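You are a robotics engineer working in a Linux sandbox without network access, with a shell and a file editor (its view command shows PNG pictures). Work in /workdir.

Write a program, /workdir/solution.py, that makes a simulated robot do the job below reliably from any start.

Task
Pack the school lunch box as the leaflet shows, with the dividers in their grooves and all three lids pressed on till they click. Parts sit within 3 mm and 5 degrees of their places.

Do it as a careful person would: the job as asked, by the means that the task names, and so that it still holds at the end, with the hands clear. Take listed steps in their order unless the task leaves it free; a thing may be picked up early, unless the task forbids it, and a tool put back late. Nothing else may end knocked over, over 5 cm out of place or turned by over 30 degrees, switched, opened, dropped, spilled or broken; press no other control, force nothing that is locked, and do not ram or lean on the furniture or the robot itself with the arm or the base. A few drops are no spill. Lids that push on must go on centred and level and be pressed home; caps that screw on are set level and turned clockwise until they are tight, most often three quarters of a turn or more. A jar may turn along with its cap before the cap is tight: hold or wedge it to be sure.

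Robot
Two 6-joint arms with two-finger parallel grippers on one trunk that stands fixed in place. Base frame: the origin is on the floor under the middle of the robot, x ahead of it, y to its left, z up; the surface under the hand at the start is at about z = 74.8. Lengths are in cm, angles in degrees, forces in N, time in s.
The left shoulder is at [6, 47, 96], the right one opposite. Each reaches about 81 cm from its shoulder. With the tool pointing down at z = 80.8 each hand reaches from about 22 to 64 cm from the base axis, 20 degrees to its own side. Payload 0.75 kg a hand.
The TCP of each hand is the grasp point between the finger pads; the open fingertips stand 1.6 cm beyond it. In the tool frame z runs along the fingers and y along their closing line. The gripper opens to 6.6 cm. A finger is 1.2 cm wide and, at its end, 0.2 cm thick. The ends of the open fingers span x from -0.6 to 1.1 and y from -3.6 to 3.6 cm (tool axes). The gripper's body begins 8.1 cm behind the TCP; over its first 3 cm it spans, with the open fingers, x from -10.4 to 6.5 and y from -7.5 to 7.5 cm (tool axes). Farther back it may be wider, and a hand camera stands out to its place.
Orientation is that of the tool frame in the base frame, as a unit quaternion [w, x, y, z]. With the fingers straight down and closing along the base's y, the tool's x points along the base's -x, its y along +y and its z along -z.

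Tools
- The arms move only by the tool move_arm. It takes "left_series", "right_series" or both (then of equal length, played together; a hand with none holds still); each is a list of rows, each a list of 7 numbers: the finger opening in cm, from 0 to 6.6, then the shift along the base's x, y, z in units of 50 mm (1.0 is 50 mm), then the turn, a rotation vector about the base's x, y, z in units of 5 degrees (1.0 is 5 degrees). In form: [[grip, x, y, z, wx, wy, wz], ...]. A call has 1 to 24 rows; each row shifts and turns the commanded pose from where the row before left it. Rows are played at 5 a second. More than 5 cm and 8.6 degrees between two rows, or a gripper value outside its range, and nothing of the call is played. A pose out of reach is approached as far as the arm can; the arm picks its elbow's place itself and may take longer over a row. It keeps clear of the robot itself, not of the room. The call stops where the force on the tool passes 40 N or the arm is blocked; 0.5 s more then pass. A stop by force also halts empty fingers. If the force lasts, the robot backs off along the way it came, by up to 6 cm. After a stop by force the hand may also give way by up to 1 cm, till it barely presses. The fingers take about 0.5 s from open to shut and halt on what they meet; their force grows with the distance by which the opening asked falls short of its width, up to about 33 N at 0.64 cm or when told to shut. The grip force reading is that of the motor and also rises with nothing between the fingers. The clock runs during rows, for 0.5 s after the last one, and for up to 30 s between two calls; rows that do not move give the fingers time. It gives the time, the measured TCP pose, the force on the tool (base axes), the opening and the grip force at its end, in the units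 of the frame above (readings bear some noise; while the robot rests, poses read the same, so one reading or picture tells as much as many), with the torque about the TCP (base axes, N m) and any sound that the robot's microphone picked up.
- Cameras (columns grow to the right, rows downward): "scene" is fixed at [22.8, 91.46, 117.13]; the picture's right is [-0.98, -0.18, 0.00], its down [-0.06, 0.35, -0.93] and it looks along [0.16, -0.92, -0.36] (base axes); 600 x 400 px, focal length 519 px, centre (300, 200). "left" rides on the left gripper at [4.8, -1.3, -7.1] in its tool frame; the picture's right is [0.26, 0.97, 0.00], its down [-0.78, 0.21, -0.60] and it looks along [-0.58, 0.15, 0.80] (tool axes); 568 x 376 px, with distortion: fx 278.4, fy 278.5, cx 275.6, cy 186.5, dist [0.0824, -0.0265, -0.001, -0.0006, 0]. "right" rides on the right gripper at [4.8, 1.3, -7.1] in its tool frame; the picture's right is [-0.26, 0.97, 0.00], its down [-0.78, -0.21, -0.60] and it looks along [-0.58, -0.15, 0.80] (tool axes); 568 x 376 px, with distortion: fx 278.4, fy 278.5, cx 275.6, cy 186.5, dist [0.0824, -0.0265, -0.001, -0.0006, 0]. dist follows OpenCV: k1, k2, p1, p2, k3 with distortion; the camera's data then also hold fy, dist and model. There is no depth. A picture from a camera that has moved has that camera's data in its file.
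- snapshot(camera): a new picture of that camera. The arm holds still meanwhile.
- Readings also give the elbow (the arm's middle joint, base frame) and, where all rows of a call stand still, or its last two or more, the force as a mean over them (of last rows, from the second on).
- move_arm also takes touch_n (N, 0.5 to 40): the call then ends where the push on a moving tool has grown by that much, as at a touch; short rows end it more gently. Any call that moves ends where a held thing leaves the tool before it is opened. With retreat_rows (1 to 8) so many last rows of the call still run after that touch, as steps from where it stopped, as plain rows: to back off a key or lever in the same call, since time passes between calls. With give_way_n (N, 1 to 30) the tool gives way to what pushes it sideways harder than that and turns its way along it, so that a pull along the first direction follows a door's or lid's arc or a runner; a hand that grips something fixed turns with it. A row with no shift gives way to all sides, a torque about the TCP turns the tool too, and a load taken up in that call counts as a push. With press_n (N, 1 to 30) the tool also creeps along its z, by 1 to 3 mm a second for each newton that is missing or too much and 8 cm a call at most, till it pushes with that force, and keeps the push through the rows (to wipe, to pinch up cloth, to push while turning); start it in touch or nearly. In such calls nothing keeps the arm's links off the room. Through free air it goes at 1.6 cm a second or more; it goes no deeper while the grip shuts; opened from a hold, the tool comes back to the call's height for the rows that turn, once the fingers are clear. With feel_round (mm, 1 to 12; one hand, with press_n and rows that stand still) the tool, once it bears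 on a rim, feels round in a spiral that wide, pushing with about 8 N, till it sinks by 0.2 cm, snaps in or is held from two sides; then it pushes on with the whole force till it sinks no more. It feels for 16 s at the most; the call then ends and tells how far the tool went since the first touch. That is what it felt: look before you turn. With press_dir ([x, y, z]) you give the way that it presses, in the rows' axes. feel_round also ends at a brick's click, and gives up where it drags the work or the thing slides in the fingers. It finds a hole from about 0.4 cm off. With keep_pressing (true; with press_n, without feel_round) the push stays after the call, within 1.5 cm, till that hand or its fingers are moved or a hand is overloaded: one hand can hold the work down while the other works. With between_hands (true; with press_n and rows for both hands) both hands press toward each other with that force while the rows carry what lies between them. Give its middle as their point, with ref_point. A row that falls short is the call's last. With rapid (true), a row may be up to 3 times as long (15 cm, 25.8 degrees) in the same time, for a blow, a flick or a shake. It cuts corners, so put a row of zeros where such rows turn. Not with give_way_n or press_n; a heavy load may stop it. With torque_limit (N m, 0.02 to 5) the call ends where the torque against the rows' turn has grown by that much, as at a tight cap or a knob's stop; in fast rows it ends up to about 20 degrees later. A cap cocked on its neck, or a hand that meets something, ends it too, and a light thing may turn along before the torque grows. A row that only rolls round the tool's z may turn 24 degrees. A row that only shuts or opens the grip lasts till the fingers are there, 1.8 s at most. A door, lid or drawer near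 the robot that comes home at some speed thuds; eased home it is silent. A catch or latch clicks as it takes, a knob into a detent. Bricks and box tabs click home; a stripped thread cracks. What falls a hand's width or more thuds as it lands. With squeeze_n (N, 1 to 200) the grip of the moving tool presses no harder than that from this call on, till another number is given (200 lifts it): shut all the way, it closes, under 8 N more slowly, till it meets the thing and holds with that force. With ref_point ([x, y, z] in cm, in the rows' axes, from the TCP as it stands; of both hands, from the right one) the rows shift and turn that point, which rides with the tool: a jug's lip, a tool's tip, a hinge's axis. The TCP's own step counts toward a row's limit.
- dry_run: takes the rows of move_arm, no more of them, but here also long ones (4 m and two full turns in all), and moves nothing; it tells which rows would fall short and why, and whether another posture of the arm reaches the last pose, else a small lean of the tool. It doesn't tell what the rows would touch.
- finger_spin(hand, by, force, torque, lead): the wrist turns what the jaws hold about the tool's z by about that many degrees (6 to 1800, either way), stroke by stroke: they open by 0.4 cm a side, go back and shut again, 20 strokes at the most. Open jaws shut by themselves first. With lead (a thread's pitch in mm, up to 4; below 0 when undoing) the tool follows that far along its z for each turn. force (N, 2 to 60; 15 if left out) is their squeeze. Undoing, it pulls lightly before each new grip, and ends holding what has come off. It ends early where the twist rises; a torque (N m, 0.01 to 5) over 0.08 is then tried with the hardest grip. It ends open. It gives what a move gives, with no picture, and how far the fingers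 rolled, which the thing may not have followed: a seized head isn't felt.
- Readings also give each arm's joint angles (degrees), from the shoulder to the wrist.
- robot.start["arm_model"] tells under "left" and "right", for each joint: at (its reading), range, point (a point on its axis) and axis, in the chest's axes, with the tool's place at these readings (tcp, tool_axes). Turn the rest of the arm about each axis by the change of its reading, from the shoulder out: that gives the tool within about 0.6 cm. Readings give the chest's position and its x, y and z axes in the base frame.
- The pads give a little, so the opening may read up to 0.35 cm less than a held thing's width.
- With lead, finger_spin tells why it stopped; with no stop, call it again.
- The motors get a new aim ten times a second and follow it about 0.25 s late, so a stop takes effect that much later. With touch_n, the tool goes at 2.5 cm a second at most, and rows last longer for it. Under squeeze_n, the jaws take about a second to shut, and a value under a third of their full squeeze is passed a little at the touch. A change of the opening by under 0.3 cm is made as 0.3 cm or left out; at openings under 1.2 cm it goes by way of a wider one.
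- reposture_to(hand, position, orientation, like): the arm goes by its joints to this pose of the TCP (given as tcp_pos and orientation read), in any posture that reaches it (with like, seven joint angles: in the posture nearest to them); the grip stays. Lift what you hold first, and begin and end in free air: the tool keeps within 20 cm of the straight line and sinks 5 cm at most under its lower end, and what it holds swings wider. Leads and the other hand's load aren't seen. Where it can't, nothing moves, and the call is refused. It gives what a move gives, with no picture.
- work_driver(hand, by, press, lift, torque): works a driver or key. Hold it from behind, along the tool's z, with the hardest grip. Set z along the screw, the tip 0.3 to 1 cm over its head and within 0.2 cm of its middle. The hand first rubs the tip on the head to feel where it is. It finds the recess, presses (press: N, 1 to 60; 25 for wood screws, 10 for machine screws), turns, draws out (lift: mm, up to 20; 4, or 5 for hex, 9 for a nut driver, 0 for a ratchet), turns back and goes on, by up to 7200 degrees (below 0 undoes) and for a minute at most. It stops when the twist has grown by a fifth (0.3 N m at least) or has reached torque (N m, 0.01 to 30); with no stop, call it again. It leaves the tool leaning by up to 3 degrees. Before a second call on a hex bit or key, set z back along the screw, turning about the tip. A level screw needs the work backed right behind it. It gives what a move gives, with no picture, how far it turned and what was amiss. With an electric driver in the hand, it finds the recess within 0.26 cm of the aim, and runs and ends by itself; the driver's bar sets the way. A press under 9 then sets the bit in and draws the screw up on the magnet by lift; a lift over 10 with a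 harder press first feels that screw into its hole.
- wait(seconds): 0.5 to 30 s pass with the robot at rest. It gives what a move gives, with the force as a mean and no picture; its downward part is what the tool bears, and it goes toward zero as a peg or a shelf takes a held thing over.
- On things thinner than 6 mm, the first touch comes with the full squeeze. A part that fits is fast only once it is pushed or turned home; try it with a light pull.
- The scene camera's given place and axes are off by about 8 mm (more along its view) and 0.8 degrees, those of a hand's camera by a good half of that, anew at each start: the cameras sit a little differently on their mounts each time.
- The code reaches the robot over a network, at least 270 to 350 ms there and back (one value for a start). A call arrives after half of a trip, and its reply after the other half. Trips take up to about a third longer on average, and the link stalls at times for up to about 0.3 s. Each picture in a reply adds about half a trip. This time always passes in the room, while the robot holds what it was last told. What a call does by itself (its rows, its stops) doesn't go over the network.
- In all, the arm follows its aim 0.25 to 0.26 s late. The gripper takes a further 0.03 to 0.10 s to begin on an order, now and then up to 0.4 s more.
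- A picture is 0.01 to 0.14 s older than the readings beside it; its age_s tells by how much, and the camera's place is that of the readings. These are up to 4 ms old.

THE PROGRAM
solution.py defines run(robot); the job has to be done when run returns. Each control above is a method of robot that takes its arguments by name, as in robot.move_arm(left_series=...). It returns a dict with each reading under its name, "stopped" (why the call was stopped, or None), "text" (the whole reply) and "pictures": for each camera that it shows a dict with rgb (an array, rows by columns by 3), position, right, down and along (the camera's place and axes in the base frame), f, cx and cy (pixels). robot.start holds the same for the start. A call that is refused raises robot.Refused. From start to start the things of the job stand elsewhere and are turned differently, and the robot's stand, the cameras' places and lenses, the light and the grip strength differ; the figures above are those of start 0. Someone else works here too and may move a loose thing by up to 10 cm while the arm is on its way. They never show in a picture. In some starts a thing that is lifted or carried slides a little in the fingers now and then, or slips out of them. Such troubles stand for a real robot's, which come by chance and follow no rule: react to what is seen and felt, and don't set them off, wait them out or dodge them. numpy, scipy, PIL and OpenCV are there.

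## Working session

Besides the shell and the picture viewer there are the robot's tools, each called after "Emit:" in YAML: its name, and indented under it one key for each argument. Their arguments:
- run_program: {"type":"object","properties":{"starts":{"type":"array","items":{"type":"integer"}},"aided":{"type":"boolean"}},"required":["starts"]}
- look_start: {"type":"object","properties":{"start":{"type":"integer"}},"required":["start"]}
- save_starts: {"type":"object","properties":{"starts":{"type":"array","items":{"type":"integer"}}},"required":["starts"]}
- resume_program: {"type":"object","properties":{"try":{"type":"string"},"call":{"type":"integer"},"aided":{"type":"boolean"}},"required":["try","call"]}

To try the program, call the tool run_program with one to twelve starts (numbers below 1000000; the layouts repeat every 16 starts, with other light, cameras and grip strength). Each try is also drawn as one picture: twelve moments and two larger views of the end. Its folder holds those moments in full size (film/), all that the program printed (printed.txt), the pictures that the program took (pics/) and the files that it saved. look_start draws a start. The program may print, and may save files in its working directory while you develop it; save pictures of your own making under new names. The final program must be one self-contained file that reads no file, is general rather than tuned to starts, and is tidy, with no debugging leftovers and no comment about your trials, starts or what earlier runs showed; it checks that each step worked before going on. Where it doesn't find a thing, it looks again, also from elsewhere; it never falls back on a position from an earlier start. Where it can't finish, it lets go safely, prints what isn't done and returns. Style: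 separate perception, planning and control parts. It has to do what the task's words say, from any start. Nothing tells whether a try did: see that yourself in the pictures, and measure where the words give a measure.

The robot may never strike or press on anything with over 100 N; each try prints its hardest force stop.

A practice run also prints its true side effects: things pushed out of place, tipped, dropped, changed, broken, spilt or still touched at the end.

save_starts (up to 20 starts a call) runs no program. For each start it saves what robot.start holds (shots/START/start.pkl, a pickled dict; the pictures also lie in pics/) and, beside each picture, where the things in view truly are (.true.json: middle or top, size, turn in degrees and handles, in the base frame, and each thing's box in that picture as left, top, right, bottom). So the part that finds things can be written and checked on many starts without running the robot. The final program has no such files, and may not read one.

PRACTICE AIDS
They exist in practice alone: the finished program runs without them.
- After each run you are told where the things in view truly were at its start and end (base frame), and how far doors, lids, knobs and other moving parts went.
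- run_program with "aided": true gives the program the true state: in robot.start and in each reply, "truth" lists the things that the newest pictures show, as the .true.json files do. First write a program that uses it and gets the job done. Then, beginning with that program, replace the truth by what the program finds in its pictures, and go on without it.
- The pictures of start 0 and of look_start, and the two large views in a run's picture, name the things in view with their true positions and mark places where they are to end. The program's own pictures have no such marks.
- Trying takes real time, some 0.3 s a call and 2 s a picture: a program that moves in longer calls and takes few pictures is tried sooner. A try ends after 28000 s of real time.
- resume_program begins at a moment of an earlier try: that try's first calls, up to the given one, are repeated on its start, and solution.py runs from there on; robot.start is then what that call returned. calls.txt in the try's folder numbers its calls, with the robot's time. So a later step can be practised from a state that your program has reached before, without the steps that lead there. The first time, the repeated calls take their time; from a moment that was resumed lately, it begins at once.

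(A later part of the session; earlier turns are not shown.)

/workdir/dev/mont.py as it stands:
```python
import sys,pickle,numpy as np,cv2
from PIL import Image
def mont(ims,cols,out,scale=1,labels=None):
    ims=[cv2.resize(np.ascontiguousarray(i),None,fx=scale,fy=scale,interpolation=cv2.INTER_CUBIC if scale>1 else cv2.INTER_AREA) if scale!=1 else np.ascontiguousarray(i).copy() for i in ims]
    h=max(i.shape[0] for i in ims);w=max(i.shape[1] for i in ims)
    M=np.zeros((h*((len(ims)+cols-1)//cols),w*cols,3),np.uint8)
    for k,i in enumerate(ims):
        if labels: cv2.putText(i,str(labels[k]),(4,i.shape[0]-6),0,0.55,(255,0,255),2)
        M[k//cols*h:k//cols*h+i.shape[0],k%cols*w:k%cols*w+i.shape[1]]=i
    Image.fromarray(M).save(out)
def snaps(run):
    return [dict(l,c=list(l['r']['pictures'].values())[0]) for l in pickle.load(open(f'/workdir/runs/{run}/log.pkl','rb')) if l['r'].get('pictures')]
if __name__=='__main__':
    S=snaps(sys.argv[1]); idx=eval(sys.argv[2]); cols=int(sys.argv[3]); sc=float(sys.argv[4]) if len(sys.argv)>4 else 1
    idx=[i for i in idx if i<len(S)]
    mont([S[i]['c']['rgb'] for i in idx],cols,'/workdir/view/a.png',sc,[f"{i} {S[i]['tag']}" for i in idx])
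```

```bash
cd /workdir && cat src/i_skills.py
```

```text
# =============================================================================
# Control: looking, taking, setting down and pressing
# =============================================================================
class Trouble(Exception):
    """A step didn't work out."""


def other(side):
    return SIDES[1 - SIDES.index(side)]


class Mover:
    """Moves the two arms about without touching anything, and takes their pictures."""

    def __init__(self, robot, scene):
        self.robot, self.scene = robot, scene
        self.arms = {side: Arm(robot, hand) for side, hand in scene.hands.items()}

    def check(self, arm, stopped):
        if stopped:
            raise Trouble(f"the {arm.side} arm was stopped: {stopped}")

    def go(self, arm, tool, pace=1.0):
        self.check(arm, arm.go(tool, pace))

    def cruising_height(self, arm, tool):
        """The TCP's height at which the hand and its load pass over everything."""
        tops = [apply(thing.pose, thing.kind.wire)[:, 2].max() for thing in self.scene.known()
                if not self.scene.holder(thing)]
        points = np.vstack([solid.corners for solid in gripper(OPEN)])
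        if arm.hand.held:
            points = np.vstack([points, apply(arm.hand.held.local, arm.hand.held.kind.wire)])
        return max(tops + [TABLE + 6.2]) + 1.8 - (points @ tool[2, :3]).min()

    def rise(self, arm, height=0.0):
        height = max(height, self.cruising_height(arm, arm.pose))
        if arm.pose[2, 3] < height - 0.5:
            self.go(arm, shifted(arm.pose, Z * (height - arm.pose[2, 3])), 1.5)
        if arm.adrift:
            arm.anchor(tool_at(arm.side, arm.joints.aim(arm.hand.flange.readings, 0)))

    def travel(self, arm, tool):
        """Go up, over and down to a pose; the other arm makes way if it has to."""
        height = max(self.cruising_height(arm, arm.pose), self.cruising_height(arm, tool))
        self.rise(arm, height)
        over = shifted(tool, Z * max(0, height - tool[2, 3]))
        path = self.route(arm, over)
        idle = self.arms[other(arm.side)]
        if not all(arms_apart(arm.side, step, idle.side, idle.pose) for step in path[::2] + [tool]):
            self.park(idle)
        self.check(arm, arm.follow(path, 2.5 if arm.hand.held else 3.5))
        if over[2, 3] > tool[2, 3]:
            self.go(arm, tool, 1.5)

    def route(self, arm, goal):
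        """A free way to a pose: the direct one, or one that draws the hand in first."""
        obstacles = Obstacles(self.scene)
        for share in (0, 0.25, 0.5):
            ends = [shifted(end, share * (SHOULDERS[arm.side] + 20 * X - end[:3, 3]) * [1, 1, 0])
                    for end in (arm.pose, goal)]
            middle = sweep(arm.side, *ends)
            if middle and all(obstacles.clearance(step, OPEN) > 0.3 for step in middle[1:-1:2]):
                return line(arm.pose, ends[0])[:-1] + middle + line(ends[1], goal)[1:]
        raise Trouble(f"the {arm.side} arm has no free way")

    def park(self, arm):
        sign = 1 if arm.side == "left" else -1
        home = pose((28, 38 * sign, 103), leaning(-20 * sign, 0))
        if gap(arm.pose, home)[0] > 2:
            self.rise(arm)
            self.check(arm, arm.follow(self.route(arm, home)))

    def view(self, arm):
        data, hand = self.robot.snapshot(camera=arm.side)["pictures"][arm.side], arm.hand
        picture = Picture(data)
        hand.read(joints_for(arm.side, picture.given @ inverse(camera_mount(arm.side))))
        self.scene.belief.doubt(hand.flex, [0.03, 0.03, 0.03, 0.06, 0.06, 0.06])
        return View(self.scene, picture, hand.camera)

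    def view_from(self, arm, target, distance, swing, lean, row=130):
        """A view of a target, or None if the arm can't get there."""
        tool = viewpoint(arm.hand, target, distance, swing, lean, row)
        if (posture_cost(arm.side, tool, 0) > 4 or tool[2, 3] < self.cruising_height(arm, tool) + 1
                or Obstacles(self.scene).clearance(tool, OPEN) < 1):
            return None
        self.travel(arm, tool)
        return self.view(arm)


class Surveyor:
    """Finds the things, and how the arms' readings are off."""
    ROUND_THE_BOX = [(34, 5, 10), (26, 37, 5), (26, -38, 10), (30, -13, -10), (24, 0, 25), (32, 42, 22),
                     (27, 17, -5), (30, -53, 20), (33, -23, 25), (34, 0, 25), (30, 17, 28), (38, 0, 25),
                     (37, 20, 30), (37, -20, 30), (43, 0, 22), (43, 30, 25), (43, -30, 25)]
    OVER_A_SIDE = [((-2, 29), 40, 0, 0), ((-13, 18), 32, 0, -10), ((-10, 36), 32, -35, -10), ((7, 27), 32, 20, 12),
                   ((-13, 2), 32, 0, 5), ((-2, 27), 36, -50, 0), ((-4, 30), 36, 50, 0), ((4, 40), 30, 0, 10),
                   ((0, 0), 36, 0, 15), ((-12, 48), 30, 30, -10), ((-12, 28), 26, 60, 0), ((8, 12), 34, 0, 22)]

    def __init__(self, mover):
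        self.mover, self.scene = mover, mover.scene
        self.middle = None

    def begin(self):
        for arm in self.mover.arms.values():
            self.mover.park(arm)
        first = self.find_box()
        for side in (first, other(first)):
            self.calibrate(self.mover.arms[side])
        self.middle = self.scene.box.place
        self.find_mats()
        self.look_around(self.scene.parts)

    def find_box(self):
        box = self.scene.box
        box.sightings = 0
        for (x, y), swing, side in itertools.product([(46, 0), (46, 20), (46, -20), (58, 0), (34, 0)], (0, 35), SIDES):
            view = self.mover.view_from(self.mover.arms[side], np.array([x, y, TABLE]), 42, swing, 12, 150)
            if view:
                self.scene.search(view, [box], np.array([x, y]), 35)
            if box.sightings:
                return side
        raise Trouble("the box isn't to be seen")

    def calibrate(self, arm):
        """Pictures of the box from several sides tell where the hand's camera and fingers truly are."""
        pictures, sightings, located = [], 0, False
        for distance, swing, lean in self.ROUND_THE_BOX:
            view = self.mover.view_from(arm, self.scene.box.place + Z, distance, swing, lean)
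            if view:
                sightings += bool(self.scene.follow(view, self.scene.box))
                pictures.append(view.picture)
                located = located or (len(pictures) > 3 and self.scene.locate_fingers(arm.hand, pictures))
            if sightings > 4 and located:
                return
        if sightings < 2:
            raise Trouble(f"the {arm.side} hand can't be calibrated on the box")

    def views(self, near=None):
        """Views of the table from one place after another, first of one spot if given, and what each is aimed at."""
        places = [(side, self.middle + (x, y * sign, 2), *manner) for (x, y), *manner in self.OVER_A_SIDE
                  for side, sign in (("left", 1), ("right", -1))]
        if near is not None:
            side = min(SIDES, key=lambda side: np.linalg.norm(near - SHOULDERS[side]))
            places = [(side, np.r_[near[:2], TABLE + 2], *manner) for manner in self.ROUND_THE_BOX[:12:2]] + places
        for side, target, *manner in places:
            view = self.mover.view_from(self.mover.arms[side], target, *manner, 160)
            if view:
                yield view, target

    def find_mats(self):
        table_map = TableMap()
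        for count, (view, _) in enumerate(self.views(), 1):
            self.scene.track(view, self.scene.box)
            table_map.add(view)
            if count >= 4 and self.scene.settle_mats(table_map):
                return
        raise Trouble("the board and the tray aren't to be seen")

    def look_around(self, things, near=None):
        """Look till each of some things has been seen twice; False if one wasn't seen at all."""
        scene = self.scene
        for view, target in self.views(near):
            for thing in scene.known():
                if scene.track(view, thing) is False and thing in things:
                    thing.sightings = max(min(thing.sightings, 3) - 2, 0)
            scene.search(view, [thing for thing in things if not thing.sightings], target, 35)
            if all(thing.sightings > 1 for thing in things):
                break
        return all(thing.sightings for thing in things)


class Handler:
    """Takes things, sets them down, drags and presses them."""
    CLOSE_BY = [(24, 0, 0), (26, 0, 12), (30, 0, 20), (36, 0, 25), (42, 0, 25)]

    def __init__(self, mover):
        self.mover, self.scene, self.arms = mover, mover.scene, mover.arms

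    @property
    def clicks(self):
        return sum(arm.clicks for arm in self.arms.values())

    def look(self, arm, thing, afresh=False):
        """Track the box, a thing and its neighbours; whether the thing showed, or None if the picture can't tell."""
        view, scene = self.mover.view(arm), self.scene
        near = [part for part in scene.known() if np.linalg.norm(part.place - thing.place) < part.kind.radius + 11]
        seen = {part: scene.follow(view, part) for part in dict.fromkeys([scene.box, thing, *near])}
        if afresh and scene.reconsider(view, thing):
            return True
        return seen[thing]

    def inspect(self, thing):
        """Look at a thing from above with both hands, and from more sides if that leaves doubt."""
        verdicts = []
        for arm in self.arms.values():
            self.mover.rise(arm)
        for turned, arm in itertools.product((0, 45, -45), self.arms.values()):
            tools = [viewpoint(arm.hand, thing.middle, distance, swing + turned, lean, 150)
                     for distance, swing, lean in self.CLOSE_BY]
            tool = next((tool for tool in tools if posture_cost(arm.side, tool, 0) < 3), None)
            if tool is not None:
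                self.mover.travel(arm, tool)
                verdicts.append(self.look(arm, thing))
            if abs(verdicts.count(True) - verdicts.count(False)) > 1:
                break
        if verdicts.count(True) <= verdicts.count(False):
            self.lose(thing)

    def lose(self, thing):
        thing.sightings = 0
        raise Trouble(f"the {thing.kind.name} isn't where it should be")

    def post(self, arm, points):
        """Bring the idle hand to where it can watch, unless it sees well enough already."""
        idle = self.arms[other(arm.side)]
        tool = plan_post(self.scene, idle.hand, arm.hand, points)
        if tool is None:
            self.mover.park(idle)
            return None
        distance, angle = gap(idle.pose, tool)
        if distance > 1.5 or angle > 5:
            self.mover.rise(idle)
            path = self.mover.route(idle, tool)
            if not all(arms_apart(idle.side, step, arm.side, arm.pose) for step in path[::2]):
                self.mover.park(idle)
                path = self.mover.route(idle, tool)
            self.mover.check(idle, idle.follow(path))
        return idle

    def close_in(self, thing, grasp):
        """Bring the open fingers round a thing, looking twice on the way; False if the grasp no longer fits."""
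        arm, planned, verdicts = self.arms[grasp.side], grasp.tool_on(thing), []
        self.mover.rise(arm)
        arm.set_grip(grasp.opening, squeeze_n=200)
        self.mover.travel(arm, shifted(planned, Z * RISE))
        for height in (thing.kind.height + 1.2 - apply(grasp.hold, FINGERTIP)[2], 0):
            verdicts.append(self.look(arm, thing, afresh=not verdicts and thing.kind is not BOX and not thing.parent))
            if verdicts[-1] is False or verdicts == [None, None]:
                self.lose(thing)
            tool = grasp.tool_on(thing)
            distance, angle = gap(tool, planned)
            if distance > 1.5 or angle > 10 or Obstacles(self.scene, [thing]).clearance(tool, grasp.opening) < -0.2:
                return False
            self.mover.go(arm, shifted(tool, Z * height))
        return True

    def shut(self, arm, thing, grasp):
        grip = GRIPS[thing.kind]
        arm.set_grip(0, 9 if grip.squeeze < 20 else 4, squeeze_n=grip.squeeze)
        if not max(grip.width - 0.7 - 0.6 * grip.spare, 0.08) < arm.hand.opening < grip.width + 0.45:
            arm.set_grip(grasp.opening, 4)
            self.lose(thing)

    def take(self, thing, grasp, lift=2.0):
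        """Grip a thing and lift it; False if that has to be planned anew."""
        arm = self.arms[grasp.side]
        if not self.close_in(thing, grasp):
            return False
        self.shut(arm, thing, grasp)
        off = step_of(grasp.hold @ inverse(arm.pose) @ thing.pose @ grasp.first_turn) * [1, 0, 1, 0, 1, 0]
        self.scene.belief.reset(thing, arm.hand.tool, inverse(grasp.hold) @ nudge(off), [0.12, 0.05, 0.12, 0.6, 1.5, 0.6])
        arm.hand.held = thing
        self.mover.go(arm, shifted(arm.pose, Z * lift), 0.7)
        self.check_hold(arm)
        return True

    def check_hold(self, arm):
        """Look at the held thing; the opening tells whether it is still there."""
        thing = arm.hand.held
        if arm.hand.opening < max(GRIPS[thing.kind].width - 2, 0.05):
            self.scene.belief.attach(thing, None)
            arm.hand.held = None
            arm.set_grip(OPEN, squeeze_n=200)
            self.lose(thing)
        self.look(arm, thing)

    def servo(self, arm, goal, offset, tolerance, watcher):
        """Bring the held thing to a pose in a goal's frame, by what both cameras show."""
        thing = arm.hand.held
        for attempt in range(4):
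            self.check_hold(arm)
            if watcher:
                self.look(watcher, thing)
            miss = step_of(inverse(goal.pose @ offset) @ thing.pose)
            lever = DEG * thing.kind.radius * (1 if thing.kind.period else 0.5)
            if max(np.abs(miss[:2]).max(), abs(miss[2]) / 2, np.abs(miss[3:]).max() * lever) < tolerance:
                break
            if attempt < 3:
                self.mover.go(arm, goal.pose @ offset @ inverse(thing.local), 0.5)
        return miss

    def carry(self, arm, goal, offset):
        """Take the held thing to a pose in a goal's frame, where the other hand can watch it."""
        thing, watcher = arm.hand.held, None
        for _ in range(3):
            tool = goal.pose @ offset @ inverse(thing.local)
            if posture_cost(arm.side, tool, 2) == np.inf:
                break
            self.mover.travel(arm, shifted(tool, Z * max(self.mover.cruising_height(arm, tool) - tool[2, 3], 0)))
            self.check_hold(arm)
            if goal.base:
                watcher = self.post(arm, apply(goal.pose @ offset, thing.kind.wire[::10]))
            if watcher:
                self.look(watcher, thing)
            tool = goal.pose @ offset @ inverse(thing.local)
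            if np.linalg.norm((tool - arm.pose)[:2, 3]) < 1.5:
                self.mover.go(arm, tool)
                return watcher
        raise Trouble(f"the {thing.kind.name} can't be brought to its place")

    def let_go(self, arm, goal, fall):
        """Open the fingers a little and draw them up; the thing is then believed at its goal's height."""
        thing, grip = arm.hand.held, GRIPS[arm.hand.held.kind]
        off = step_of(inverse(goal.pose) @ thing.pose) * [1, 1, 0, 0, 0, 1]
        arm.set_grip(min(grip.release, arm.hand.opening + 1.3), 5)
        arm.hand.held = None
        slack = 0.12 + 0.1 * fall
        self.scene.belief.reset(thing, goal.base, goal.local @ nudge(off), [slack, slack, 0.1, 0.7, 0.7, 1 + fall])
        self.mover.go(arm, shifted(arm.pose, Z * 3.0), 0.7)
        self.mover.rise(arm)

    def set_down(self, arm, goal, over):
        """Lower the held thing from a height over its goal as far as the fingers fit, and let go."""
        thing, grip = arm.hand.held, GRIPS[arm.hand.held.kind]
        watcher = self.carry(arm, goal, pose(Z * over))
        if goal.base:
            self.servo(arm, goal, pose(Z * over), 0.1 if thing.kind in LIDS else 0.15, watcher)
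        fall = min(Obstacles(self.scene).drop(goal.pose @ inverse(thing.local), grip.release), over)
        if goal.base and fall + 0.6 < over and thing.kind not in LIDS:
            self.mover.go(arm, goal.pose @ pose(Z * (fall + 0.5)) @ inverse(thing.local), 0.7)
            self.servo(arm, goal, pose(Z * (fall + 0.5)), 0.1, watcher)
        self.mover.check(arm, arm.go(goal.pose @ pose(Z * (fall + 0.05)) @ inverse(thing.local), 0.4, free=False))
        self.let_go(arm, goal, fall)

    def shift(self, thing, goal):
        """Put right a thing that stands a little off its goal; False if the fingers don't fit round it."""
        goal = goal.nearest(thing)
        grasp = plan_shift(self.scene, thing, goal.pose)
        if grasp is None or not self.take(thing, grasp, 0.15):
            return False
        arm, goal = self.arms[grasp.side], goal.turned(grasp.last_turn)
        watcher = self.post(arm, apply(goal.pose, thing.kind.wire[::10]))
        self.servo(arm, goal, pose(Z * 0.1), 0.09, watcher)
        self.let_go(arm, goal, 0)
        return True

    def slot_in(self, arm, goal):
        """Put a divider in its grooves: one corner goes first and feels for the wall, which lines up the other."""
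        thing = arm.hand.held
        half, rim = thing.kind.wire[:, 0].max(), BOX.height - BOX_FLOOR
        if thing.kind is LONG_DIVIDER:
            lead = np.sign(goal.pose[0, 0])
        else:
            lead = np.sign(goal.local[1, 0] * goal.local[1, 3])

        def tipped(angle, past, depth):
            """The leading edge is that far past its place where it crosses the rim, and that deep under it."""
            return pose((lead * (half + past), 0, rim), about_y(lead * angle)) @ pose((-lead * half, 0, -depth))

        angle = 0.65 / half / DEG
        watcher = self.carry(arm, goal, tipped(angle, -0.2, -0.6))
        self.servo(arm, goal, tipped(angle, -0.2, -0.6), 0.1, watcher)
        to_tool = inverse(thing.local)
        self.mover.go(arm, goal.pose @ tipped(angle, -0.15, 0.7) @ to_tool, 0.4)
        steps = [tipped(angle, 0.25, 0.7), tipped(angle / 2, 0.33, 0.75), tipped(0, 0.38, 0.9), tipped(0, 0.33, 1.6)]
        self.mover.check(arm, arm.follow([arm.pose] + [goal.pose @ step @ to_tool for step in steps], 0.15, False))
        self.scene.belief.doubt(self.scene.box, [0.25, 0.25, 0, 0, 0, 0.7])
        self.scene.belief.doubt(thing, [0.05, 0, 0.05, 0, 1.0, 0])
        if watcher:
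            self.look(watcher, thing)
        self.check_hold(arm)
        miss = step_of(inverse(goal.pose) @ thing.pose)
        if abs(miss[4]) * DEG * half > 0.3 or miss[2] > rim - 1.0 or abs(miss[1]) > 0.35:
            raise Trouble(f"the {thing.kind.name} missed its grooves")
        self.mover.check(arm, arm.go(shifted(arm.pose, Z * (0.1 - miss[2])), 0.5, free=False))
        self.let_go(arm, goal, 0)

    def drag(self, goal):
        """Slide the box to a goal by one of its walls."""
        box, grasp = self.scene.box, plan_drag(self.scene, goal)
        if grasp is None:
            raise Trouble("the box can't be gripped")
        if not self.close_in(box, grasp):
            return
        arm = self.arms[grasp.side]
        self.shut(arm, box, grasp)
        on_hand = inverse(arm.pose) @ box.pose
        stopped = arm.go(goal @ inverse(on_hand), 0.8, free=False)
        reached = arm.pose @ on_hand
        self.scene.belief.reset(box, None, flat_pose(*reached[:2, 3], TABLE, yaw_of(reached)), Scene.FLAT * [1, 1, 1, 1, 1, 0.6])
        arm.set_grip(grasp.opening, 4)
        self.mover.check(arm, stopped)
        self.inspect(box)

    def touch(self, thing, point):
        """Set the shut fingers of the better arm on a point of a thing's top."""
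        plan = plan_touch(self.scene, apply(thing.pose, point), [thing])
        if plan is None:
            raise Trouble(f"the {thing.kind.name} can't be reached with a fingertip")
        arm, on_thing = self.arms[plan[0]], inverse(thing.pose) @ plan[1]
        self.mover.rise(arm)
        arm.set_grip(0, squeeze_n=200)
        self.mover.travel(arm, shifted(plan[1], Z * 1.5))
        if self.look(arm, thing) is False or gap(thing.pose @ on_thing, plan[1])[0] > 1.5:
            self.lose(thing)
        self.mover.go(arm, shifted(thing.pose @ on_thing, Z * 0.4), 0.5)
        self.mover.check(arm, arm.go(shifted(thing.pose @ on_thing, Z * -0.15), 0.3, free=False))
        return arm

    def withdraw(self, arm):
        self.mover.go(arm, shifted(arm.pose, Z * 2.0), 0.7)
        self.mover.rise(arm)
        arm.set_grip(OPEN)

    def press(self, lid, forces):
        """Press on the middle of a lid, harder each time, till it clicks."""
        arm, clicks = self.touch(lid, Z * lid.kind.height), self.clicks
        for force in forces:
            if arm.push(force) or self.clicks > clicks:
                break
        self.scene.belief.doubt(lid, [0.1, 0.1, 0.2, 1, 1, 0])
        self.scene.belief.doubt(lid.parent, [0.15, 0.15, 0, 0, 0, 0])
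        self.withdraw(arm)

    def slide(self, thing, point, shift):
        """Slide a flat thing along under a fingertip."""
        arm = self.touch(thing, point)
        start = shifted(arm.pose, Z * -0.3)
        stopped = arm.follow(line(arm.pose, start)[:-1] + line(start, shifted(start, shift)), 0.6, False)
        thing.local = shifted(thing.local, shift @ (thing.parent.pose[:3, :3] if thing.parent else np.eye(3)))
        self.scene.belief.doubt(thing, Scene.FLAT * [1, 1, 0, 0, 0, 1])
        self.withdraw(arm)
        self.mover.check(arm, stopped)
        self.inspect(thing)
```

```bash
cd /workdir && cat src/j_job.py dev/trace.py dev/stub.py dev/u1.py dev/x4.py
```

```text
# =============================================================================
# The job
# =============================================================================
class Step:
    """A step of the leaflet: a kind, and its place in the box, whose x points away from the robot."""

    def __init__(self, kind, x, y, z, yaw=0, on=BOX, closed=None):
        self.kind, self.local, self.on, self.closed = kind, flat_pose(x, y, z, yaw), on, closed
        self.thing, self.aim, self.done = None, None, False
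        self.shifts = self.presses = self.clicks = 0


def leaflet():
    on_block, on_pot = BOX_FLOOR + FREEZER_BLOCK.height, BOX_FLOOR + POT_LID_SEAT
    return [Step(LONG_DIVIDER, 0, 3.6, BOX_FLOOR), Step(LONG_DIVIDER, 0, -3.6, BOX_FLOOR, 180),
            Step(SHORT_DIVIDER, 0, 7.125, BOX_FLOOR, 90), Step(SHORT_DIVIDER, 0, -7.125, BOX_FLOOR, 90),
            Step(FREEZER_BLOCK, 0, 0, BOX_FLOOR),
            Step(SANDWICH, 3.5, 0, on_block), Step(SANDWICH, -3.5, 0, on_block),
            Step(PURPLE_POT, 3.83, 7.13, BOX_FLOOR), Step(YELLOW_POT, -3.83, 7.13, BOX_FLOOR),
            Step(PURPLE_LID, 3.83, 7.13, on_pot, on=PURPLE_POT, closed=CLOSED_PURPLE_POT),
            Step(YELLOW_LID, -3.83, 7.13, on_pot, on=YELLOW_POT, closed=CLOSED_YELLOW_POT),
            Step(MUFFIN, 3.83, -7.13, BOX_FLOOR), Step(SATSUMA, -3.83, -7.13, BOX_FLOOR),
            Step(BOX_LID, 0, 0, 3.9, 90)]


class Job:
    """Works through the leaflet. Each move is chosen by what was last seen, so that mishaps are made good."""
    MOVES = 16  # at most, for one step
    PRESSES = [(10, 15, 20, 26), (26, 33), (42,), (50,)]

    def __init__(self, robot):
        self.steps = leaflet()
        self.scene = Scene([step.kind for step in self.steps])
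        self.mover = Mover(robot, self.scene)
        self.surveyor, self.handler = Surveyor(self.mover), Handler(self.mover)
        self.station = self.tray = self.origin = None

    def work(self):
        self.persist(self.survey, "the things aren't to be found")
        for step in self.steps:
            self.pack(step)

    def persist(self, move, complaint):
        """Make one move after another till one tells that all is well."""
        for _ in range(self.MOVES):
            try:
                if move():
                    return
            except Trouble as trouble:
                print(f"Going on after a mishap: {trouble}.")
        raise Trouble(complaint)

    def survey(self):
        self.surveyor.begin()
        stands = [thing.place for thing in self.scene.known() if thing.kind in DIVIDERS + (BOX_LID,)]
        if stands:
            self.tray = min(self.scene.mats, key=lambda mat: np.linalg.norm(mat.place - np.mean(stands, 0)))
        return bool(stands)

    def pack(self, step):
        self.persist(lambda: self.advance(step), f"the {step.kind.name} can't be put in its place")
        step.done = True
        if step.closed:
            pot_step = self.step_of(step.on)
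            pot_step.thing.kind, pot_step.shifts, step.thing.sightings = step.closed, 0, 0
            self.pack(pot_step)

    def step_of(self, kind):
        return next(step for step in self.steps if step.kind is kind)

    def goal(self, step):
        if step.on is BOX:
            return Goal(self.scene.box, step.local)
        return Goal(self.step_of(step.on).thing, pose(Z * POT_LID_SEAT))

    def free_things(self, kind):
        taken = [step.thing for step in self.steps]
        return [thing for thing in self.scene.parts if thing.kind is kind and thing not in taken]

    def advance(self, step):
        """Make the next move of a step; True once nothing is left to do."""
        self.find_missing(step)
        if not self.settle_box():
            return False
        step.thing = step.thing or self.choose(step)
        thing, goal = step.thing, self.goal(step)
        sideways, height, turned, tilt = goal.miss(thing)
        if thing.kind in DIVIDERS:
            seated = sideways < 0.3 and height < 0.3 and max(turned, tilt) < 3.5
        else:
            seated = sideways < (0.35 if thing.kind in LIDS else 1.3) and height < 0.5 and tilt < 8
        if not seated or self.scene.holder(thing):
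            self.bring(step)
        elif thing.parent is not goal.base:
            self.scene.belief.attach(thing, goal.base)
        elif thing.kind in LIDS:
            return self.close(step)
        elif thing.kind not in DIVIDERS and (sideways > 0.18 + 0.02 * step.shifts or turned > 3.5) and step.shifts < 4:
            self.correct(step)
        else:
            return True
        return False

    def find_missing(self, step):
        """Empty the hands, and look for whatever this step needs and has no known place."""
        for arm in self.mover.arms.values():
            if arm.hand.held and arm.hand.held.kind not in DIVIDERS:
                self.put_back(arm)
        wanted = [self.scene.box, self.goal(step).base] + ([step.thing] if step.thing else self.free_things(step.kind))
        for thing in [thing for thing in wanted if not thing.sightings]:
            if not self.surveyor.look_around([thing], thing.place if thing.place.any() else None):
                raise Trouble(f"the {thing.kind.name} isn't to be seen")

    def settle_box(self):
        """Bring the box to where both arms reach well; True once it stands there."""
        box = self.scene.box
        if self.station is not None and gap(box.pose, self.station)[0] < 2.5 or any(
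                arm.hand.held for arm in self.mover.arms.values()):
            return True
        tasks = [(step.kind, [thing.pose for thing in [step.thing] + self.free_things(step.kind) if thing and thing.sightings],
                  step.local) for step in self.steps if not step.done]
        self.station = plan_station(self.scene, [task for task in tasks if task[1]])
        if gap(box.pose, self.station)[0] < 0.1:
            return True
        if self.clear(lane(box, self.station)):
            self.handler.drag(self.station)
        return False

    def choose(self, step):
        def cost(thing):
            grasp = plan_grasp(self.scene, thing, thing.pose, self.goal(step).pose)
            return grasp.cost if grasp else 100 + transfer_costs(thing.kind, thing.pose, self.goal(step).pose)[0]
        things = self.free_things(step.kind)
        return min(things, key=cost) if len(things) > 1 else things[0]

    def keep_free(self):
        """The areas where nothing is to be set down."""
        return [footprint(MAT, self.tray.pose), lane(self.scene.box, self.station)]

    def move_to(self, thing, spot, grasp):
        self.origin = Goal(None, thing.pose @ grasp.first_turn)
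        if self.handler.take(thing, grasp):
            self.handler.set_down(self.mover.arms[grasp.side], Goal(None, spot @ grasp.last_turn), 2.0)

    def put_back(self, arm):
        self.handler.set_down(arm, self.origin, 2.0)

    def clear(self, area, sparing=None):
        """Set aside one of the things in an area; True if there is none."""
        things = [thing for thing in in_the_way(self.scene, area) if thing is not sparing]
        plans = [(plan_rest(self.scene, thing, self.station @ self.step_of(thing.kind).local,
                            self.keep_free() + [area]), thing) for thing in things]
        if plans:
            (_, spot, grasp), thing = min(plans, key=lambda plan: plan[0][0])
            if grasp is None:
                raise Trouble(f"the {thing.kind.name} is in the way and can't be set aside")
            self.move_to(thing, spot, grasp)
        return not plans

    def bring(self, step):
        """Take a step's thing to its place, or make a move that gets it within reach."""
        thing, goal, scene = step.thing, self.goal(step), self.scene
        holder = scene.holder(thing)
        if not holder:
            grasp = plan_grasp(scene, thing, thing.pose, goal.pose, without=[goal.base] * bool(step.closed))
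            if thing.kind not in DIVIDERS and self.prepare(thing, goal, grasp):
                return
            if grasp is None:
                raise Trouble(f"the {thing.kind.name} can't be reached")
            self.origin, step.aim = Goal(None, thing.pose @ grasp.first_turn), goal.turned(grasp.last_turn)
            if not self.handler.take(thing, grasp):
                return
        arm = self.mover.arms[scene.holder(thing).side]
        step.clicks, step.shifts = self.handler.clicks, 0
        if thing.kind in DIVIDERS:
            self.handler.slot_in(arm, step.aim)
        else:
            over = 1.3 if thing.kind in LIDS else BOX.height + 0.6 - step.local[2, 3]
            self.handler.set_down(arm, step.aim, over)
        self.handler.inspect(thing)

    def prepare(self, thing, goal, grasp):
        """Where a grasp is poor or there is none, make a move that allows a better one; False if none does."""
        cost = grasp.cost if grasp else np.inf
        if cost < 9:
            return False
        fall = fall_cost(2.3) * (thing.kind is FREEZER_BLOCK)
        relayed, spot, first = plan_rest(self.scene, thing, goal.pose, self.keep_free())
        if relayed + fall + EXTRA_MOVE < min(cost, 40 + fall):
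            self.move_to(thing, spot, first)
        elif grasp:
            return False
        elif handling_costs(thing.kind, thing.pose)[0] > 12 and thing.kind is FREEZER_BLOCK:
            point, shift = plan_draw(thing)
            if self.clear(footprint(thing.kind, thing.pose, shifted(thing.pose, shift), margin=2.0), thing):
                self.handler.slide(thing, point, shift)
        elif all(self.clear(footprint(thing.kind, thing.pose, margin=margin), thing) for margin in (3, 7)):
            if first is None:
                return False
            self.move_to(thing, spot, first)
        return True

    def correct(self, step):
        """Shift a thing that stands in its compartment, but not close enough to its place."""
        thing, goal = step.thing, self.goal(step)
        step.shifts += 1
        if thing.kind is FREEZER_BLOCK:
            self.handler.slide(thing, Z * thing.kind.height, (goal.pose[:3, 3] - thing.place) * [1, 1, 0])
        elif self.handler.shift(thing, goal):
            self.handler.inspect(thing)

    def close(self, step):
        """Press a lid that lies on centred and level; True once it has clicked."""
        if self.handler.clicks > step.clicks:
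            return True
        if step.presses >= len(self.PRESSES):
            step.presses = 0
            self.bring(step)
            return False
        step.presses += 1
        self.handler.press(step.thing, self.PRESSES[step.presses - 1])
        self.handler.inspect(step.thing)
        return False

    def stand_back(self):
        """Set down whatever is held, and take both hands away."""
        for arm in self.mover.arms.values():
            for move in [self.put_back] * bool(arm.hand.held) + [self.mover.park]:
                try:
                    move(arm)
                except Trouble as trouble:
                    print(f"While standing back, {trouble}.")


def run(robot):
    job = Job(robot)
    try:
        job.work()
    except (Trouble, robot.Refused) as trouble:
        print(f"Giving up: {trouble}.")
    job.stand_back()
    left = [step.kind.name for step in job.steps if not step.done]
    print("Not done: " + ", ".join(left) + "." if left else "The lunch box is packed and closed.")


# ---------------------------------------------------------------- development tracing
import pickle, time, traceback
np.set_printoptions(precision=2, suppress=True, linewidth=200)
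class Trace:
    NAMES={'lunch box':'teal lunch box','sandwich':'sandwich quarter','purple pot':'purple snack pot','yellow pot':'yellow snack pot','muffin':'chocolate muffin','box lid':'lunch box lid'}
    def __init__(s): s.f=open('notes.txt','w'); s.truth={}; s.log=[]; s.t=0; s.calls=0; s.depth=0; s.t0=time.time(); s.npic=0; s.scene=None
    def note(s,*a): print(f'{s.calls:4d} {s.t:5.0f}'+' '*s.depth,*a,file=s.f); s.f.flush()
    def take(s,r):
        names={t['name'] for t in r.get('truth',[])}
        for n in names: s.truth[n]=[t for t in r['truth'] if t['name']==n]
    def true(s,thing):
        ts=s.truth.get(s.NAMES.get(thing.kind.name,thing.kind.name))
        return min(ts,key=lambda t:np.linalg.norm(np.array(t['centre'])-thing.middle)) if ts else None
    def rel(s,thing):
        t=s.true(thing); b=s.true(s.scene.box)
        if not t or not b: return ''
        B=flat_pose(*b['centre'][:2],74.8,b['yaw']+90)
        if thing is s.scene.box: return f"true {t['centre'][:2]} {t['yaw']+90:.0f} est {thing.place[:2]} {yaw_of(thing.pose):.1f}"
        L=inverse(s.scene.box.pose)@thing.pose
        return f"true {apply(inverse(B),t['centre'])} foot {t['foot_top_z'][0]-74.8:.1f} y{t['yaw']:.0f} t{t['tilt']} est {apply(inverse(s.scene.box.pose),thing.middle)} y{yaw_of(L):.1f} t{tilt_of(L):.1f}"
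TR=Trace(); note=TR.note
class Spy:
    def __init__(s,robot): s.r=robot; s.start=robot.start; s.Refused=robot.Refused; TR.take(robot.start)
    def __getattr__(s,name):
        def call(**kw):
            r=getattr(s.r,name)(**kw); TR.calls+=name!='snapshot'; TR.t=r.get('t',TR.t); TR.take(r)
            if name=='snapshot': TR.npic+=1
            else:
                x=[l for l in r['text'].split('\n') if not l.startswith(('t:','left_','right_','chest','stops so','left joints allow','right joints allow')) and l.strip()]
                if x: note('REPLY',' | '.join(x)[:330])
            return r
        return call
def short(v):
    if isinstance(v,Thing): return v.kind.name
    if isinstance(v,(Arm,Hand)): return v.side
    if isinstance(v,Grasp): y,l=yaw_and_lean(v.hold); return f'<{v.side} c{v.cost:.1f} at{v.hold[:2,3]} y{y:.0f} l{-l[1]:.0f} t{yaw_of(v.first_turn):.0f},{yaw_of(v.last_turn):.0f}>'
    if isinstance(v,Goal): return f'goal{v.local[:3,3]}'
    if isinstance(v,np.ndarray) and v.shape==(4,4): return f'P{v[:3,3]}'
    if isinstance(v,(list,tuple)): return '['+','.join(short(x) for x in v[:6])+']'
    if isinstance(v,(Scene,View)): return ''
    return str(v)[:60]
def traced(owner,name,after=None,head=True):
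    f=owner[name] if isinstance(owner,dict) else getattr(owner,name); skip=0 if isinstance(owner,dict) else 1
    def g(*a,**k):
        if head: note(name,*[short(x) for x in a[skip:]]); TR.depth+=1
        try: r=f(*a,**k)
        except Exception as e:
            if head: TR.depth-=1; note('!!',name,repr(e)[:200])
            raise
        if head: TR.depth-=1
        if after: after(r,*a,**k)
        return r
    if isinstance(owner,dict): owner[name]=g
    else: setattr(owner,name,g)
def _view(r,s,arm):
    sc=s.scene; TR.scene=sc
    TR.log.append(dict(side=arm.side,call=TR.calls,c={**s.last_picture,'rgb':cv2.imencode('.png',np.asarray(s.last_picture['rgb']))[1]},cam=arm.hand.camera.pose,
        tools={k:(h.tool.pose,h.opening) for k,h in sc.hands.items()},things=[(t.kind.name,t.pose,t.sightings) for t in sc.things],truth=dict(TR.truth)))
traced(Mover,'view',_view,False)
_fits=[]
def _fit(r,*a,**k): _fits.append(r)
traced(View,'fit',_fit,False)
def _track(r,s,view,thing):
    f=_fits[-1] if len(_fits)==1 else max(_fits[-2:],key=lambda f:f.matched); n=len(_fits); _fits.clear()
    if r is False or (r is None and f.expected>=20 and f.visible>=.2) or (r and s.holder(thing)):
        note(f'  #{len(TR.log)-1}',TR.log[-1]['side'][0],thing.kind.name,r,f'{f.matched}/{f.expected} v{f.visible:.2f}',TR.rel(thing) if r else '')
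traced(Scene,'track',_track,False)
def _adopt(r,s,view,thing,c): _fits.clear(); note(f'  #{len(TR.log)-1} adopt',thing.kind.name,f'm{c[0]:.2f}',thing.place,f'y{yaw_of(thing.pose):.0f} t{tilt_of(thing.pose):.0f}',(TR.true(thing) or {}).get('centre',''))
traced(Scene,'adopt',_adopt,False)
traced(Scene,'locate_fingers',lambda r,s,h,p:note('fingers',r,step_of(inverse(camera_mount(h.side))@h.camera.local)),False)
def _go(r,s,target,*a,**k):
    e=(s.pose-target)[:3,3]
    if np.abs(e).max()>.3: note('  go',s.side,'err',e,s.reply[s.side+'_ft_force'])
traced(Arm,'go',_go,False)
traced(Arm,'set_grip',lambda r,s,w,*a,**k:note('  grip',s.side,w,'->',s.hand.opening,s.reply[s.side+'_finger_force']) if w==0 else None,False)
traced(Arm,'push',lambda r,s,f:note('  push',f,s.pose[:3,3]),False)
traced(Arm,'anchor')
for n in ('take','set_down','slot_in','drag'): traced(Handler,n)
traced(Handler,'press',lambda r,s,t,*a:note('pressed',r,TR.rel(t)))
traced(Handler,'servo',lambda r,*a:note('  servo',r),False)
traced(Handler,'let_go',lambda r,s,arm,goal,fall:note('  let go, fall %.2f'%fall),False)
traced(Handler,'inspect',lambda r,s,*ts:[note('inspect',t.kind.name,k,TR.rel(t)) for t,k in zip(ts,r)],False)
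traced(Surveyor,'calibrate',lambda r,s,arm:note('offsets',arm.hand.flange.offsets,TR.rel(s.scene.box)))
traced(Surveyor,'look_around',lambda r,s,ts,*a,**k:note('found',r,f'edge {s.scene.near_edge():.1f}',np.array(s.scene.table_edges),[(t.kind.name,t.sightings) for t in ts if t.sightings<2]))
def run_traced(robot,work):
    try: work(Spy(robot))
    except Exception: note(traceback.format_exc()); print(traceback.format_exc()[-600:])
    finally:
        note('END real',round(time.time()-TR.t0),'cpu',round(time.process_time()),'pictures',TR.npic); pickle.dump(TR.log,open('log.pkl','wb'))
exec(open('/workdir/dev/an.py').read())
import re,ast,time
NAMES={'lunch box':'teal lunch box','sandwich':'sandwich quarter','purple pot':'purple snack pot','yellow pot':'yellow snack pot','muffin':'chocolate muffin','box lid':'lunch box lid'}
def layouts():
    out={}
    for l in open('/workdir/truths.txt'):
        m=re.match(r'== start (\d+)',l)
        if m: cur=out[int(m[1])]=[]; continue
        m=re.match(r'\s+(.*?)\s+(\[.*?\]) (\[.*?\]) (\S+) (\S+)',l)
        if m: cur.append((m[1],ast.literal_eval(m[2]),ast.literal_eval(m[3]),float(m[4]),float(m[5])))
    return out
class R: 
    start=pickle.load(open('/workdir/shots/0/start.pkl','rb')); Refused=KeyError
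def make(n,lay):
    job=Job(R); sc=job.scene; lay=list(lay)
    b=[t for t in lay if t[0]=='teal lunch box'][0]; bx,by=b[1][:2]
    for m,name,dy in zip(sc.mats,('white draining board','grey snack board'),(30,-30)):
        t=[t for t in lay if t[0]==name]
        m.local=flat_pose(*t[0][1][:2],TABLE,t[0][3]+90) if t else flat_pose(bx,by+dy,TABLE); m.sightings=1
        if not t and dy>0:
            l=[t for t in lay if t[0]=='lunch box lid']
            if l: m.local=flat_pose(*l[0][1][:2],TABLE,wrap(l[0][3]+90,180))@flat_pose(-5.2,0,0)
    sc.near_edge=bx-19.7; sc.far_edge=bx+17.5
    for th in sc.things:
        t=[t for t in lay if t[0]==NAMES.get(th.kind.name,th.kind.name)]
        if not t: print('  missing',th.kind.name); continue
        t=t[0]; lay.remove(t); yaw=t[3]+(0 if th.kind is BOX_LID else 90)
        if th.kind is LONG_DIVIDER: yaw=t[3]-90
        P=flat_pose(*t[1][:2],t[1][2]-t[2][2]/2,yaw)
        if t[4]>3:
            c=[r for r,s in sc.rests(th.kind,P) if s is Scene.LEANING]
            if c: P=c[0]
        th.local=P; th.sightings=3
    H=job.handler; log=[]
    def g(gr): y,l=yaw_and_lean(gr.hold); return f'{gr.side[0]}{gr.cost:.0f}/l{-l[1]:.0f}'
    def take(thing,grasp,lift=2):
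        hand=sc.hands[grasp.side]; hand.held=thing; log.append(f'{thing.kind.name}:{g(grasp)}'); return True
    def set_down(arm,goal,over=0):
        t=arm.hand.held; arm.hand.held=None; t.parent,t.local=goal.base,goal.local
        if not goal.base: log[-1]+=f'->ASIDE{goal.pose[:2,3]}'
    def drag(goal): log.append(f'DRAG{goal[:2,3]} {g(plan_drag(sc,goal))}'); sc.box.local=goal
    def press(lid,f): job.mover.arms['left'].clicks+=1; assert plan_touch(sc,apply(lid.pose,Z*lid.kind.height),[lid])
    def slide(thing,point,shift):
        p=apply(thing.pose,point); assert plan_touch(sc,p,[thing]); d=p+shift-(thing.place+0.35*shift); d[2]=0; d/=np.linalg.norm(d)
        thing.local=flat_pose(*(p+shift-d*abs(point[0]))[:2],thing.place[2],np.arctan2(d[1],d[0])/DEG); log.append(f'SLIDE{thing.place[:2]}')
    H.take,H.set_down,H.slot_in,H.drag,H.press,H.slide=take,set_down,set_down,drag,press,slide
    H.inspect=lambda t:None; job.surveyor.begin=lambda:None
    job.surveyor.look_around=lambda *a:False
    return job,log
if __name__=='__main__':
    L=layouts()
    for n in map(int,sys.argv[1:]):
        job,log=make(n,L[n]); t=time.time(); Job.MOVES=10
        try: job.work()
        except Trouble as e: log.append(f'FAIL {e}')
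        print(n,f'{time.time()-t:.0f}s',' | '.join(log).replace('divider','d').replace('sandwich','sw').replace('purple','P').replace('yellow','Y'),flush=True)
exec(open('/workdir/dev/an.py').read())
def load(run):
    L=pickle.load(open(f'/workdir/runs/{run}/log.pkl','rb'))
    for s in L: s['c']['rgb']=cv2.imdecode(s['c']['rgb'],1)
    return L
def sheet(ims,cols,name,scale=1):
    ims=[cv2.resize(i,None,fx=scale,fy=scale,interpolation=cv2.INTER_AREA) if scale!=1 else i for i in ims]
    h=max(i.shape[0] for i in ims); w=max(i.shape[1] for i in ims)
    ims=[np.pad(i,((0,h-i.shape[0]),(0,w-i.shape[1]),(0,0))) for i in ims]
    while len(ims)%cols: ims.append(np.zeros_like(ims[0]))
    im=np.vstack([np.hstack(ims[k:k+cols]) for k in range(0,len(ims),cols)])
    cv2.imwrite(f'/workdir/tmp/{name}.png',im[...,::-1])
def label(im,t):
    im=np.ascontiguousarray(im).astype(np.uint8).copy(); cv2.putText(im,str(t),(4,18),0,.6,(255,255,0),2); return im
def wires(s,im=None,kinds=None):
    p=Picture(s['c']); im=(s['c']['rgb'] if im is None else im).copy()
    K={k.name:k for k in globals().values() if isinstance(k,Kind)}
    for n,P,k in s['things']:
        if k and (kinds is None or n in kinds):
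            a=apply(inverse(s['cam'])@P,K[n].wire); a=a[a[:,2]>1]
            for x in p.pixels(a[::3]):
                if abs(x).max()<2000: cv2.circle(im,tuple(np.round(x).astype(int).tolist()),0,(255,0,0),-1)
    return im
KINDS={k.name:k for k in list(globals().values()) if isinstance(k,Kind)}
NAMES={'lunch box':'teal lunch box','sandwich':'sandwich quarter','purple pot':'purple snack pot','yellow pot':'yellow snack pot','muffin':'chocolate muffin','box lid':'lunch box lid'}
class FakeHand: pass
def parts_of(s,idx,P=None):
    n,Q,_=s['things'][idx]; P=Q if P is None else P; p=Picture(s['c'])
    bodies=[(t,fingers(o)+(PALM if k!=s['side'] else [])) for k,(t,o) in s['tools'].items()]
    bodies+=[(q,KINDS[m].body) for j,(m,q,k) in enumerate(s['things']) if k and j!=idx and m!='mat']
    screens=[(inverse(a)@s['cam'],b) for a,b in bodies]
    return p,View(None,p,None).outlines(KINDS[n],screens)(inverse(s['cam'])@P)
def work(robot):
    plan=[(LONG_DIVIDER,0,3.6,0,0),(LONG_DIVIDER,0,-3.6,0,180),(SHORT_DIVIDER,0,7.125,0,90),(SHORT_DIVIDER,0,-7.125,0,90),(FREEZER_BLOCK,0,0,0,0),
          (SANDWICH,3.5,0,1.55,0),(SANDWICH,-3.5,0,1.55,0),(PURPLE_POT,3.83,7.13,0,0),(YELLOW_POT,-3.83,7.13,0,0),(PURPLE_LID,0,0,4.3,0),(YELLOW_LID,0,0,4.3,0),
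          (MUFFIN,3.83,-7.13,0,0),(SATSUMA,-3.83,-7.13,0,0),(BOX_LID,0,0,3.9,90)]
    sc=Scene([p[0] for p in plan]); M=Mover(robot,sc); S=Surveyor(M); H=Handler(M); S.begin()
    for t in sc.parts: note(t.kind.name,t.sightings,TR.rel(t))
    H.drag(flat_pose(sc.box.place[0]-10.5,sc.box.place[1]-3,TABLE))
    for t,(kind,x,y,z,yaw) in zip(sc.parts,plan):
        base={PURPLE_LID:sc.parts[7],YELLOW_LID:sc.parts[8]}.get(kind,sc.box)
        goal=Goal(base,flat_pose(x,y,z+(BOX_FLOOR if base is sc.box and kind is not BOX_LID else 0),yaw))
        try:
            for _ in range(3):
                g=plan_grasp(sc,t,t.pose,goal.pose,without=[base] if kind in(PURPLE_LID,YELLOW_LID) else [])
                if g is None: raise Trouble('no grasp')
                if H.take(t,g): break
            arm=M.arms[g.side]; goal=Goal(base,goal.local@g.last_turn)
            if kind in(LONG_DIVIDER,SHORT_DIVIDER): H.slot_in(arm,goal)
            else: H.set_down(arm,goal,max(TABLE+5.2-goal.pose[2,3],1.5 if kind is not BOX_LID else 2.5))
            H.inspect(t)
            if kind in(PURPLE_LID,YELLOW_LID,BOX_LID): H.press(t,Z*kind.height,(8,14,20,26,32,37)); H.inspect(t)
        except Trouble as e:
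            note('TROUBLE',e)
            for arm in M.arms.values():
                if arm.hand.held: sc.belief.attach(arm.hand.held,None); arm.hand.held=None; arm.set_grip(arm.hand.opening+1.3 if arm.hand.opening<5 else 6.6)
    for arm in M.arms.values(): M.park(arm)
def run(robot): run_traced(robot,work)
```

View /workdir/start0/pics/000_scene.png

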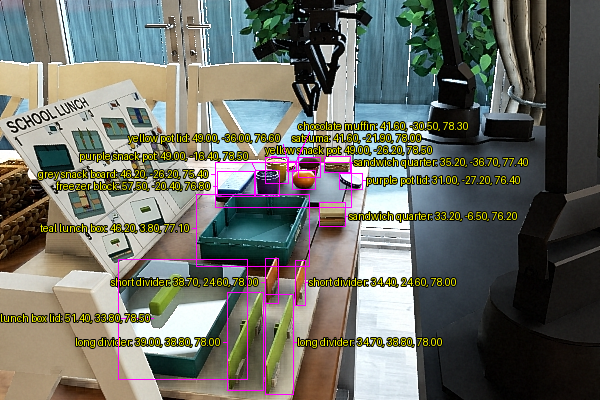

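```bash
cd /workdir && cat dev/an.py && grep -A22 "== start 12" truths.txt && ls runs runs/010_start5 && head -c 2500 runs/010_start5/printed.txt
```

```text
import sys,os,pickle; sys.path.insert(0,'/workdir/dev')
for f in sorted(os.listdir('/workdir/src')):
    if f.endswith('.py'): exec(compile(open(f'/workdir/src/{f}').read(),f,'exec'))
from mont import mont, snaps
np.set_printoptions(precision=2,suppress=True,linewidth=180)
def rect(s,o,u,v,w,h,res=40,frame=np.eye(4)):
    p=Picture(s['c']); U,V=np.meshgrid((np.arange(w*res)+.5)/res-w/2,(np.arange(h*res)+.5)/res-h/2)
    P=np.asarray(o)+U[...,None]*np.asarray(u)+V[...,None]*np.asarray(v)
    m=p.pixels(apply(inverse(s['cam'])@frame,P)).astype(np.float32)
    return cv2.remap(s['c']['rgb'],m[...,0],m[...,1],cv2.INTER_CUBIC)
def gam(im,g=.55): return (255*(im/255.)**g).astype(np.uint8)
def overlay(p,parts,size=380,reach=3):
    px=np.vstack([q[2] for q in parts]) if parts else np.array([[100,100],[400,300.]])
    lo,hi=px.min(0)-10,px.max(0)+10; k=size/(hi-lo).max(); M=np.array([[k,0,-k*lo[0]],[0,k,-k*lo[1]]])
    im=cv2.warpAffine(gam(p.rgb,.75),M,(size,size),flags=cv2.INTER_CUBIC)
    for c,P,x,n in parts:
        e=find_edges(p,c,x,n,reach)
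        for a,b in zip(x,e):
            cv2.circle(im,tuple(np.round((a-lo)*k*8).astype(int).tolist()),10,(0,255,0) if abs(b)<1.5 else (255,0,0),-1,cv2.LINE_AA,3)
    return im
== start 12 [26.28, 12.27, 107.57] [33.26, -71.17, 106.56] [-13.99 113.54 133.32] [ 0.4705 -0.8049 -0.3616] [-0.01, -0.01, 96.0]
    chocolate muffin   [42.9, -21.3, 78.3] [5.4, 5.4, 4.7] 106.0 0 {}
    freezer block      [67.5, -15.4, 76.8] [5.4, 13.6, 1.6] 0.0 0 {}
    long divider       [44.7, 43.8, 78.0] [0.8, 14.9, 4.1] 0.0 0 {}
    long divider       [49.0, 43.8, 78.0] [0.8, 14.9, 4.1] 0.0 0 {}
    lunch box lid      [61.4, 38.8, 78.5] [22.3, 16.3, 5.0] -90.0 0 {}
    purple pot lid     [67.5, -31.0, 76.6] [5.7, 5.7, 1.2] -90.0 0 {}
    purple snack pot   [59.0, -11.4, 78.5] [5.5, 5.5, 5.0] -90.0 0 {}
    sandwich quarter   [43.1, -1.9, 76.2] [5.2, 6.2, 2.8] -20.0 0 {}
    sandwich quarter   [43.7, -36.3, 77.1] [5.2, 6.2, 2.8] 61.0 14 {}
    satsuma            [51.6, -16.9, 78.0] [5.4, 5.4, 4.1] -90.0 0 {}
    short divider      [44.4, 29.6, 78.0] [0.3, 6.6, 4.1] 0.0 0 {}
    short divider      [48.7, 29.6, 78.0] [0.3, 6.6, 4.1] 0.0 0 {}
    teal lunch box     [56.2, 8.8, 77.1] [22.4, 16.4, 4.6] -90.0 0 {}
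    yellow pot lid     [59.0, -31.0, 76.6] [5.7, 5.7, 1.2] -90.0 0 {}
    yellow snack pot   [59.0, -21.2, 78.5] [5.5, 5.5, 5.0] -90.0 0 {}
== start 13 [33.22, 12.47, 104.52] [35.67, -21.82, 107.34] [ 10.76 -82.32 107.94] [ 0.3722  0.8979 -0.2349] [-0.0, -0.0, 96.01]
    chocolate muffin   [41.6, -25.5, 78.3] [5.4, 5.4, 4.7] -90.0 0 {}
    freezer block      [57.5, -15.4, 76.8] [5.4, 13.6, 1.6] 0.0 0 {}
    grey snack board   [46.2, -21.2, 75.4] [27.0, 29.0, 1.2] -90.0 0 {}
    long divider       [34.7, 43.8, 78.0] [0.8, 14.9, 4.1] 0.0 0 {}
    long divider       [39.0, 43.8, 78.0] [0.8, 14.9, 4.1] 0.0 0 {}
    lunch box lid      [51.4, 38.8, 78.5] [22.3, 16.3, 5.0] -90.0 0 {}
runs:
002_start1
003_start0
004_start1
005_start0
006_start0
006_start4
006_start9
007_start14
007_start4
007_start6
008_start5
009_start21
009_start5
010_start5

runs/010_start5:
calls.txt
film
film.png
log.pkl
notes.txt
pics
printed.txt
solution.py
```

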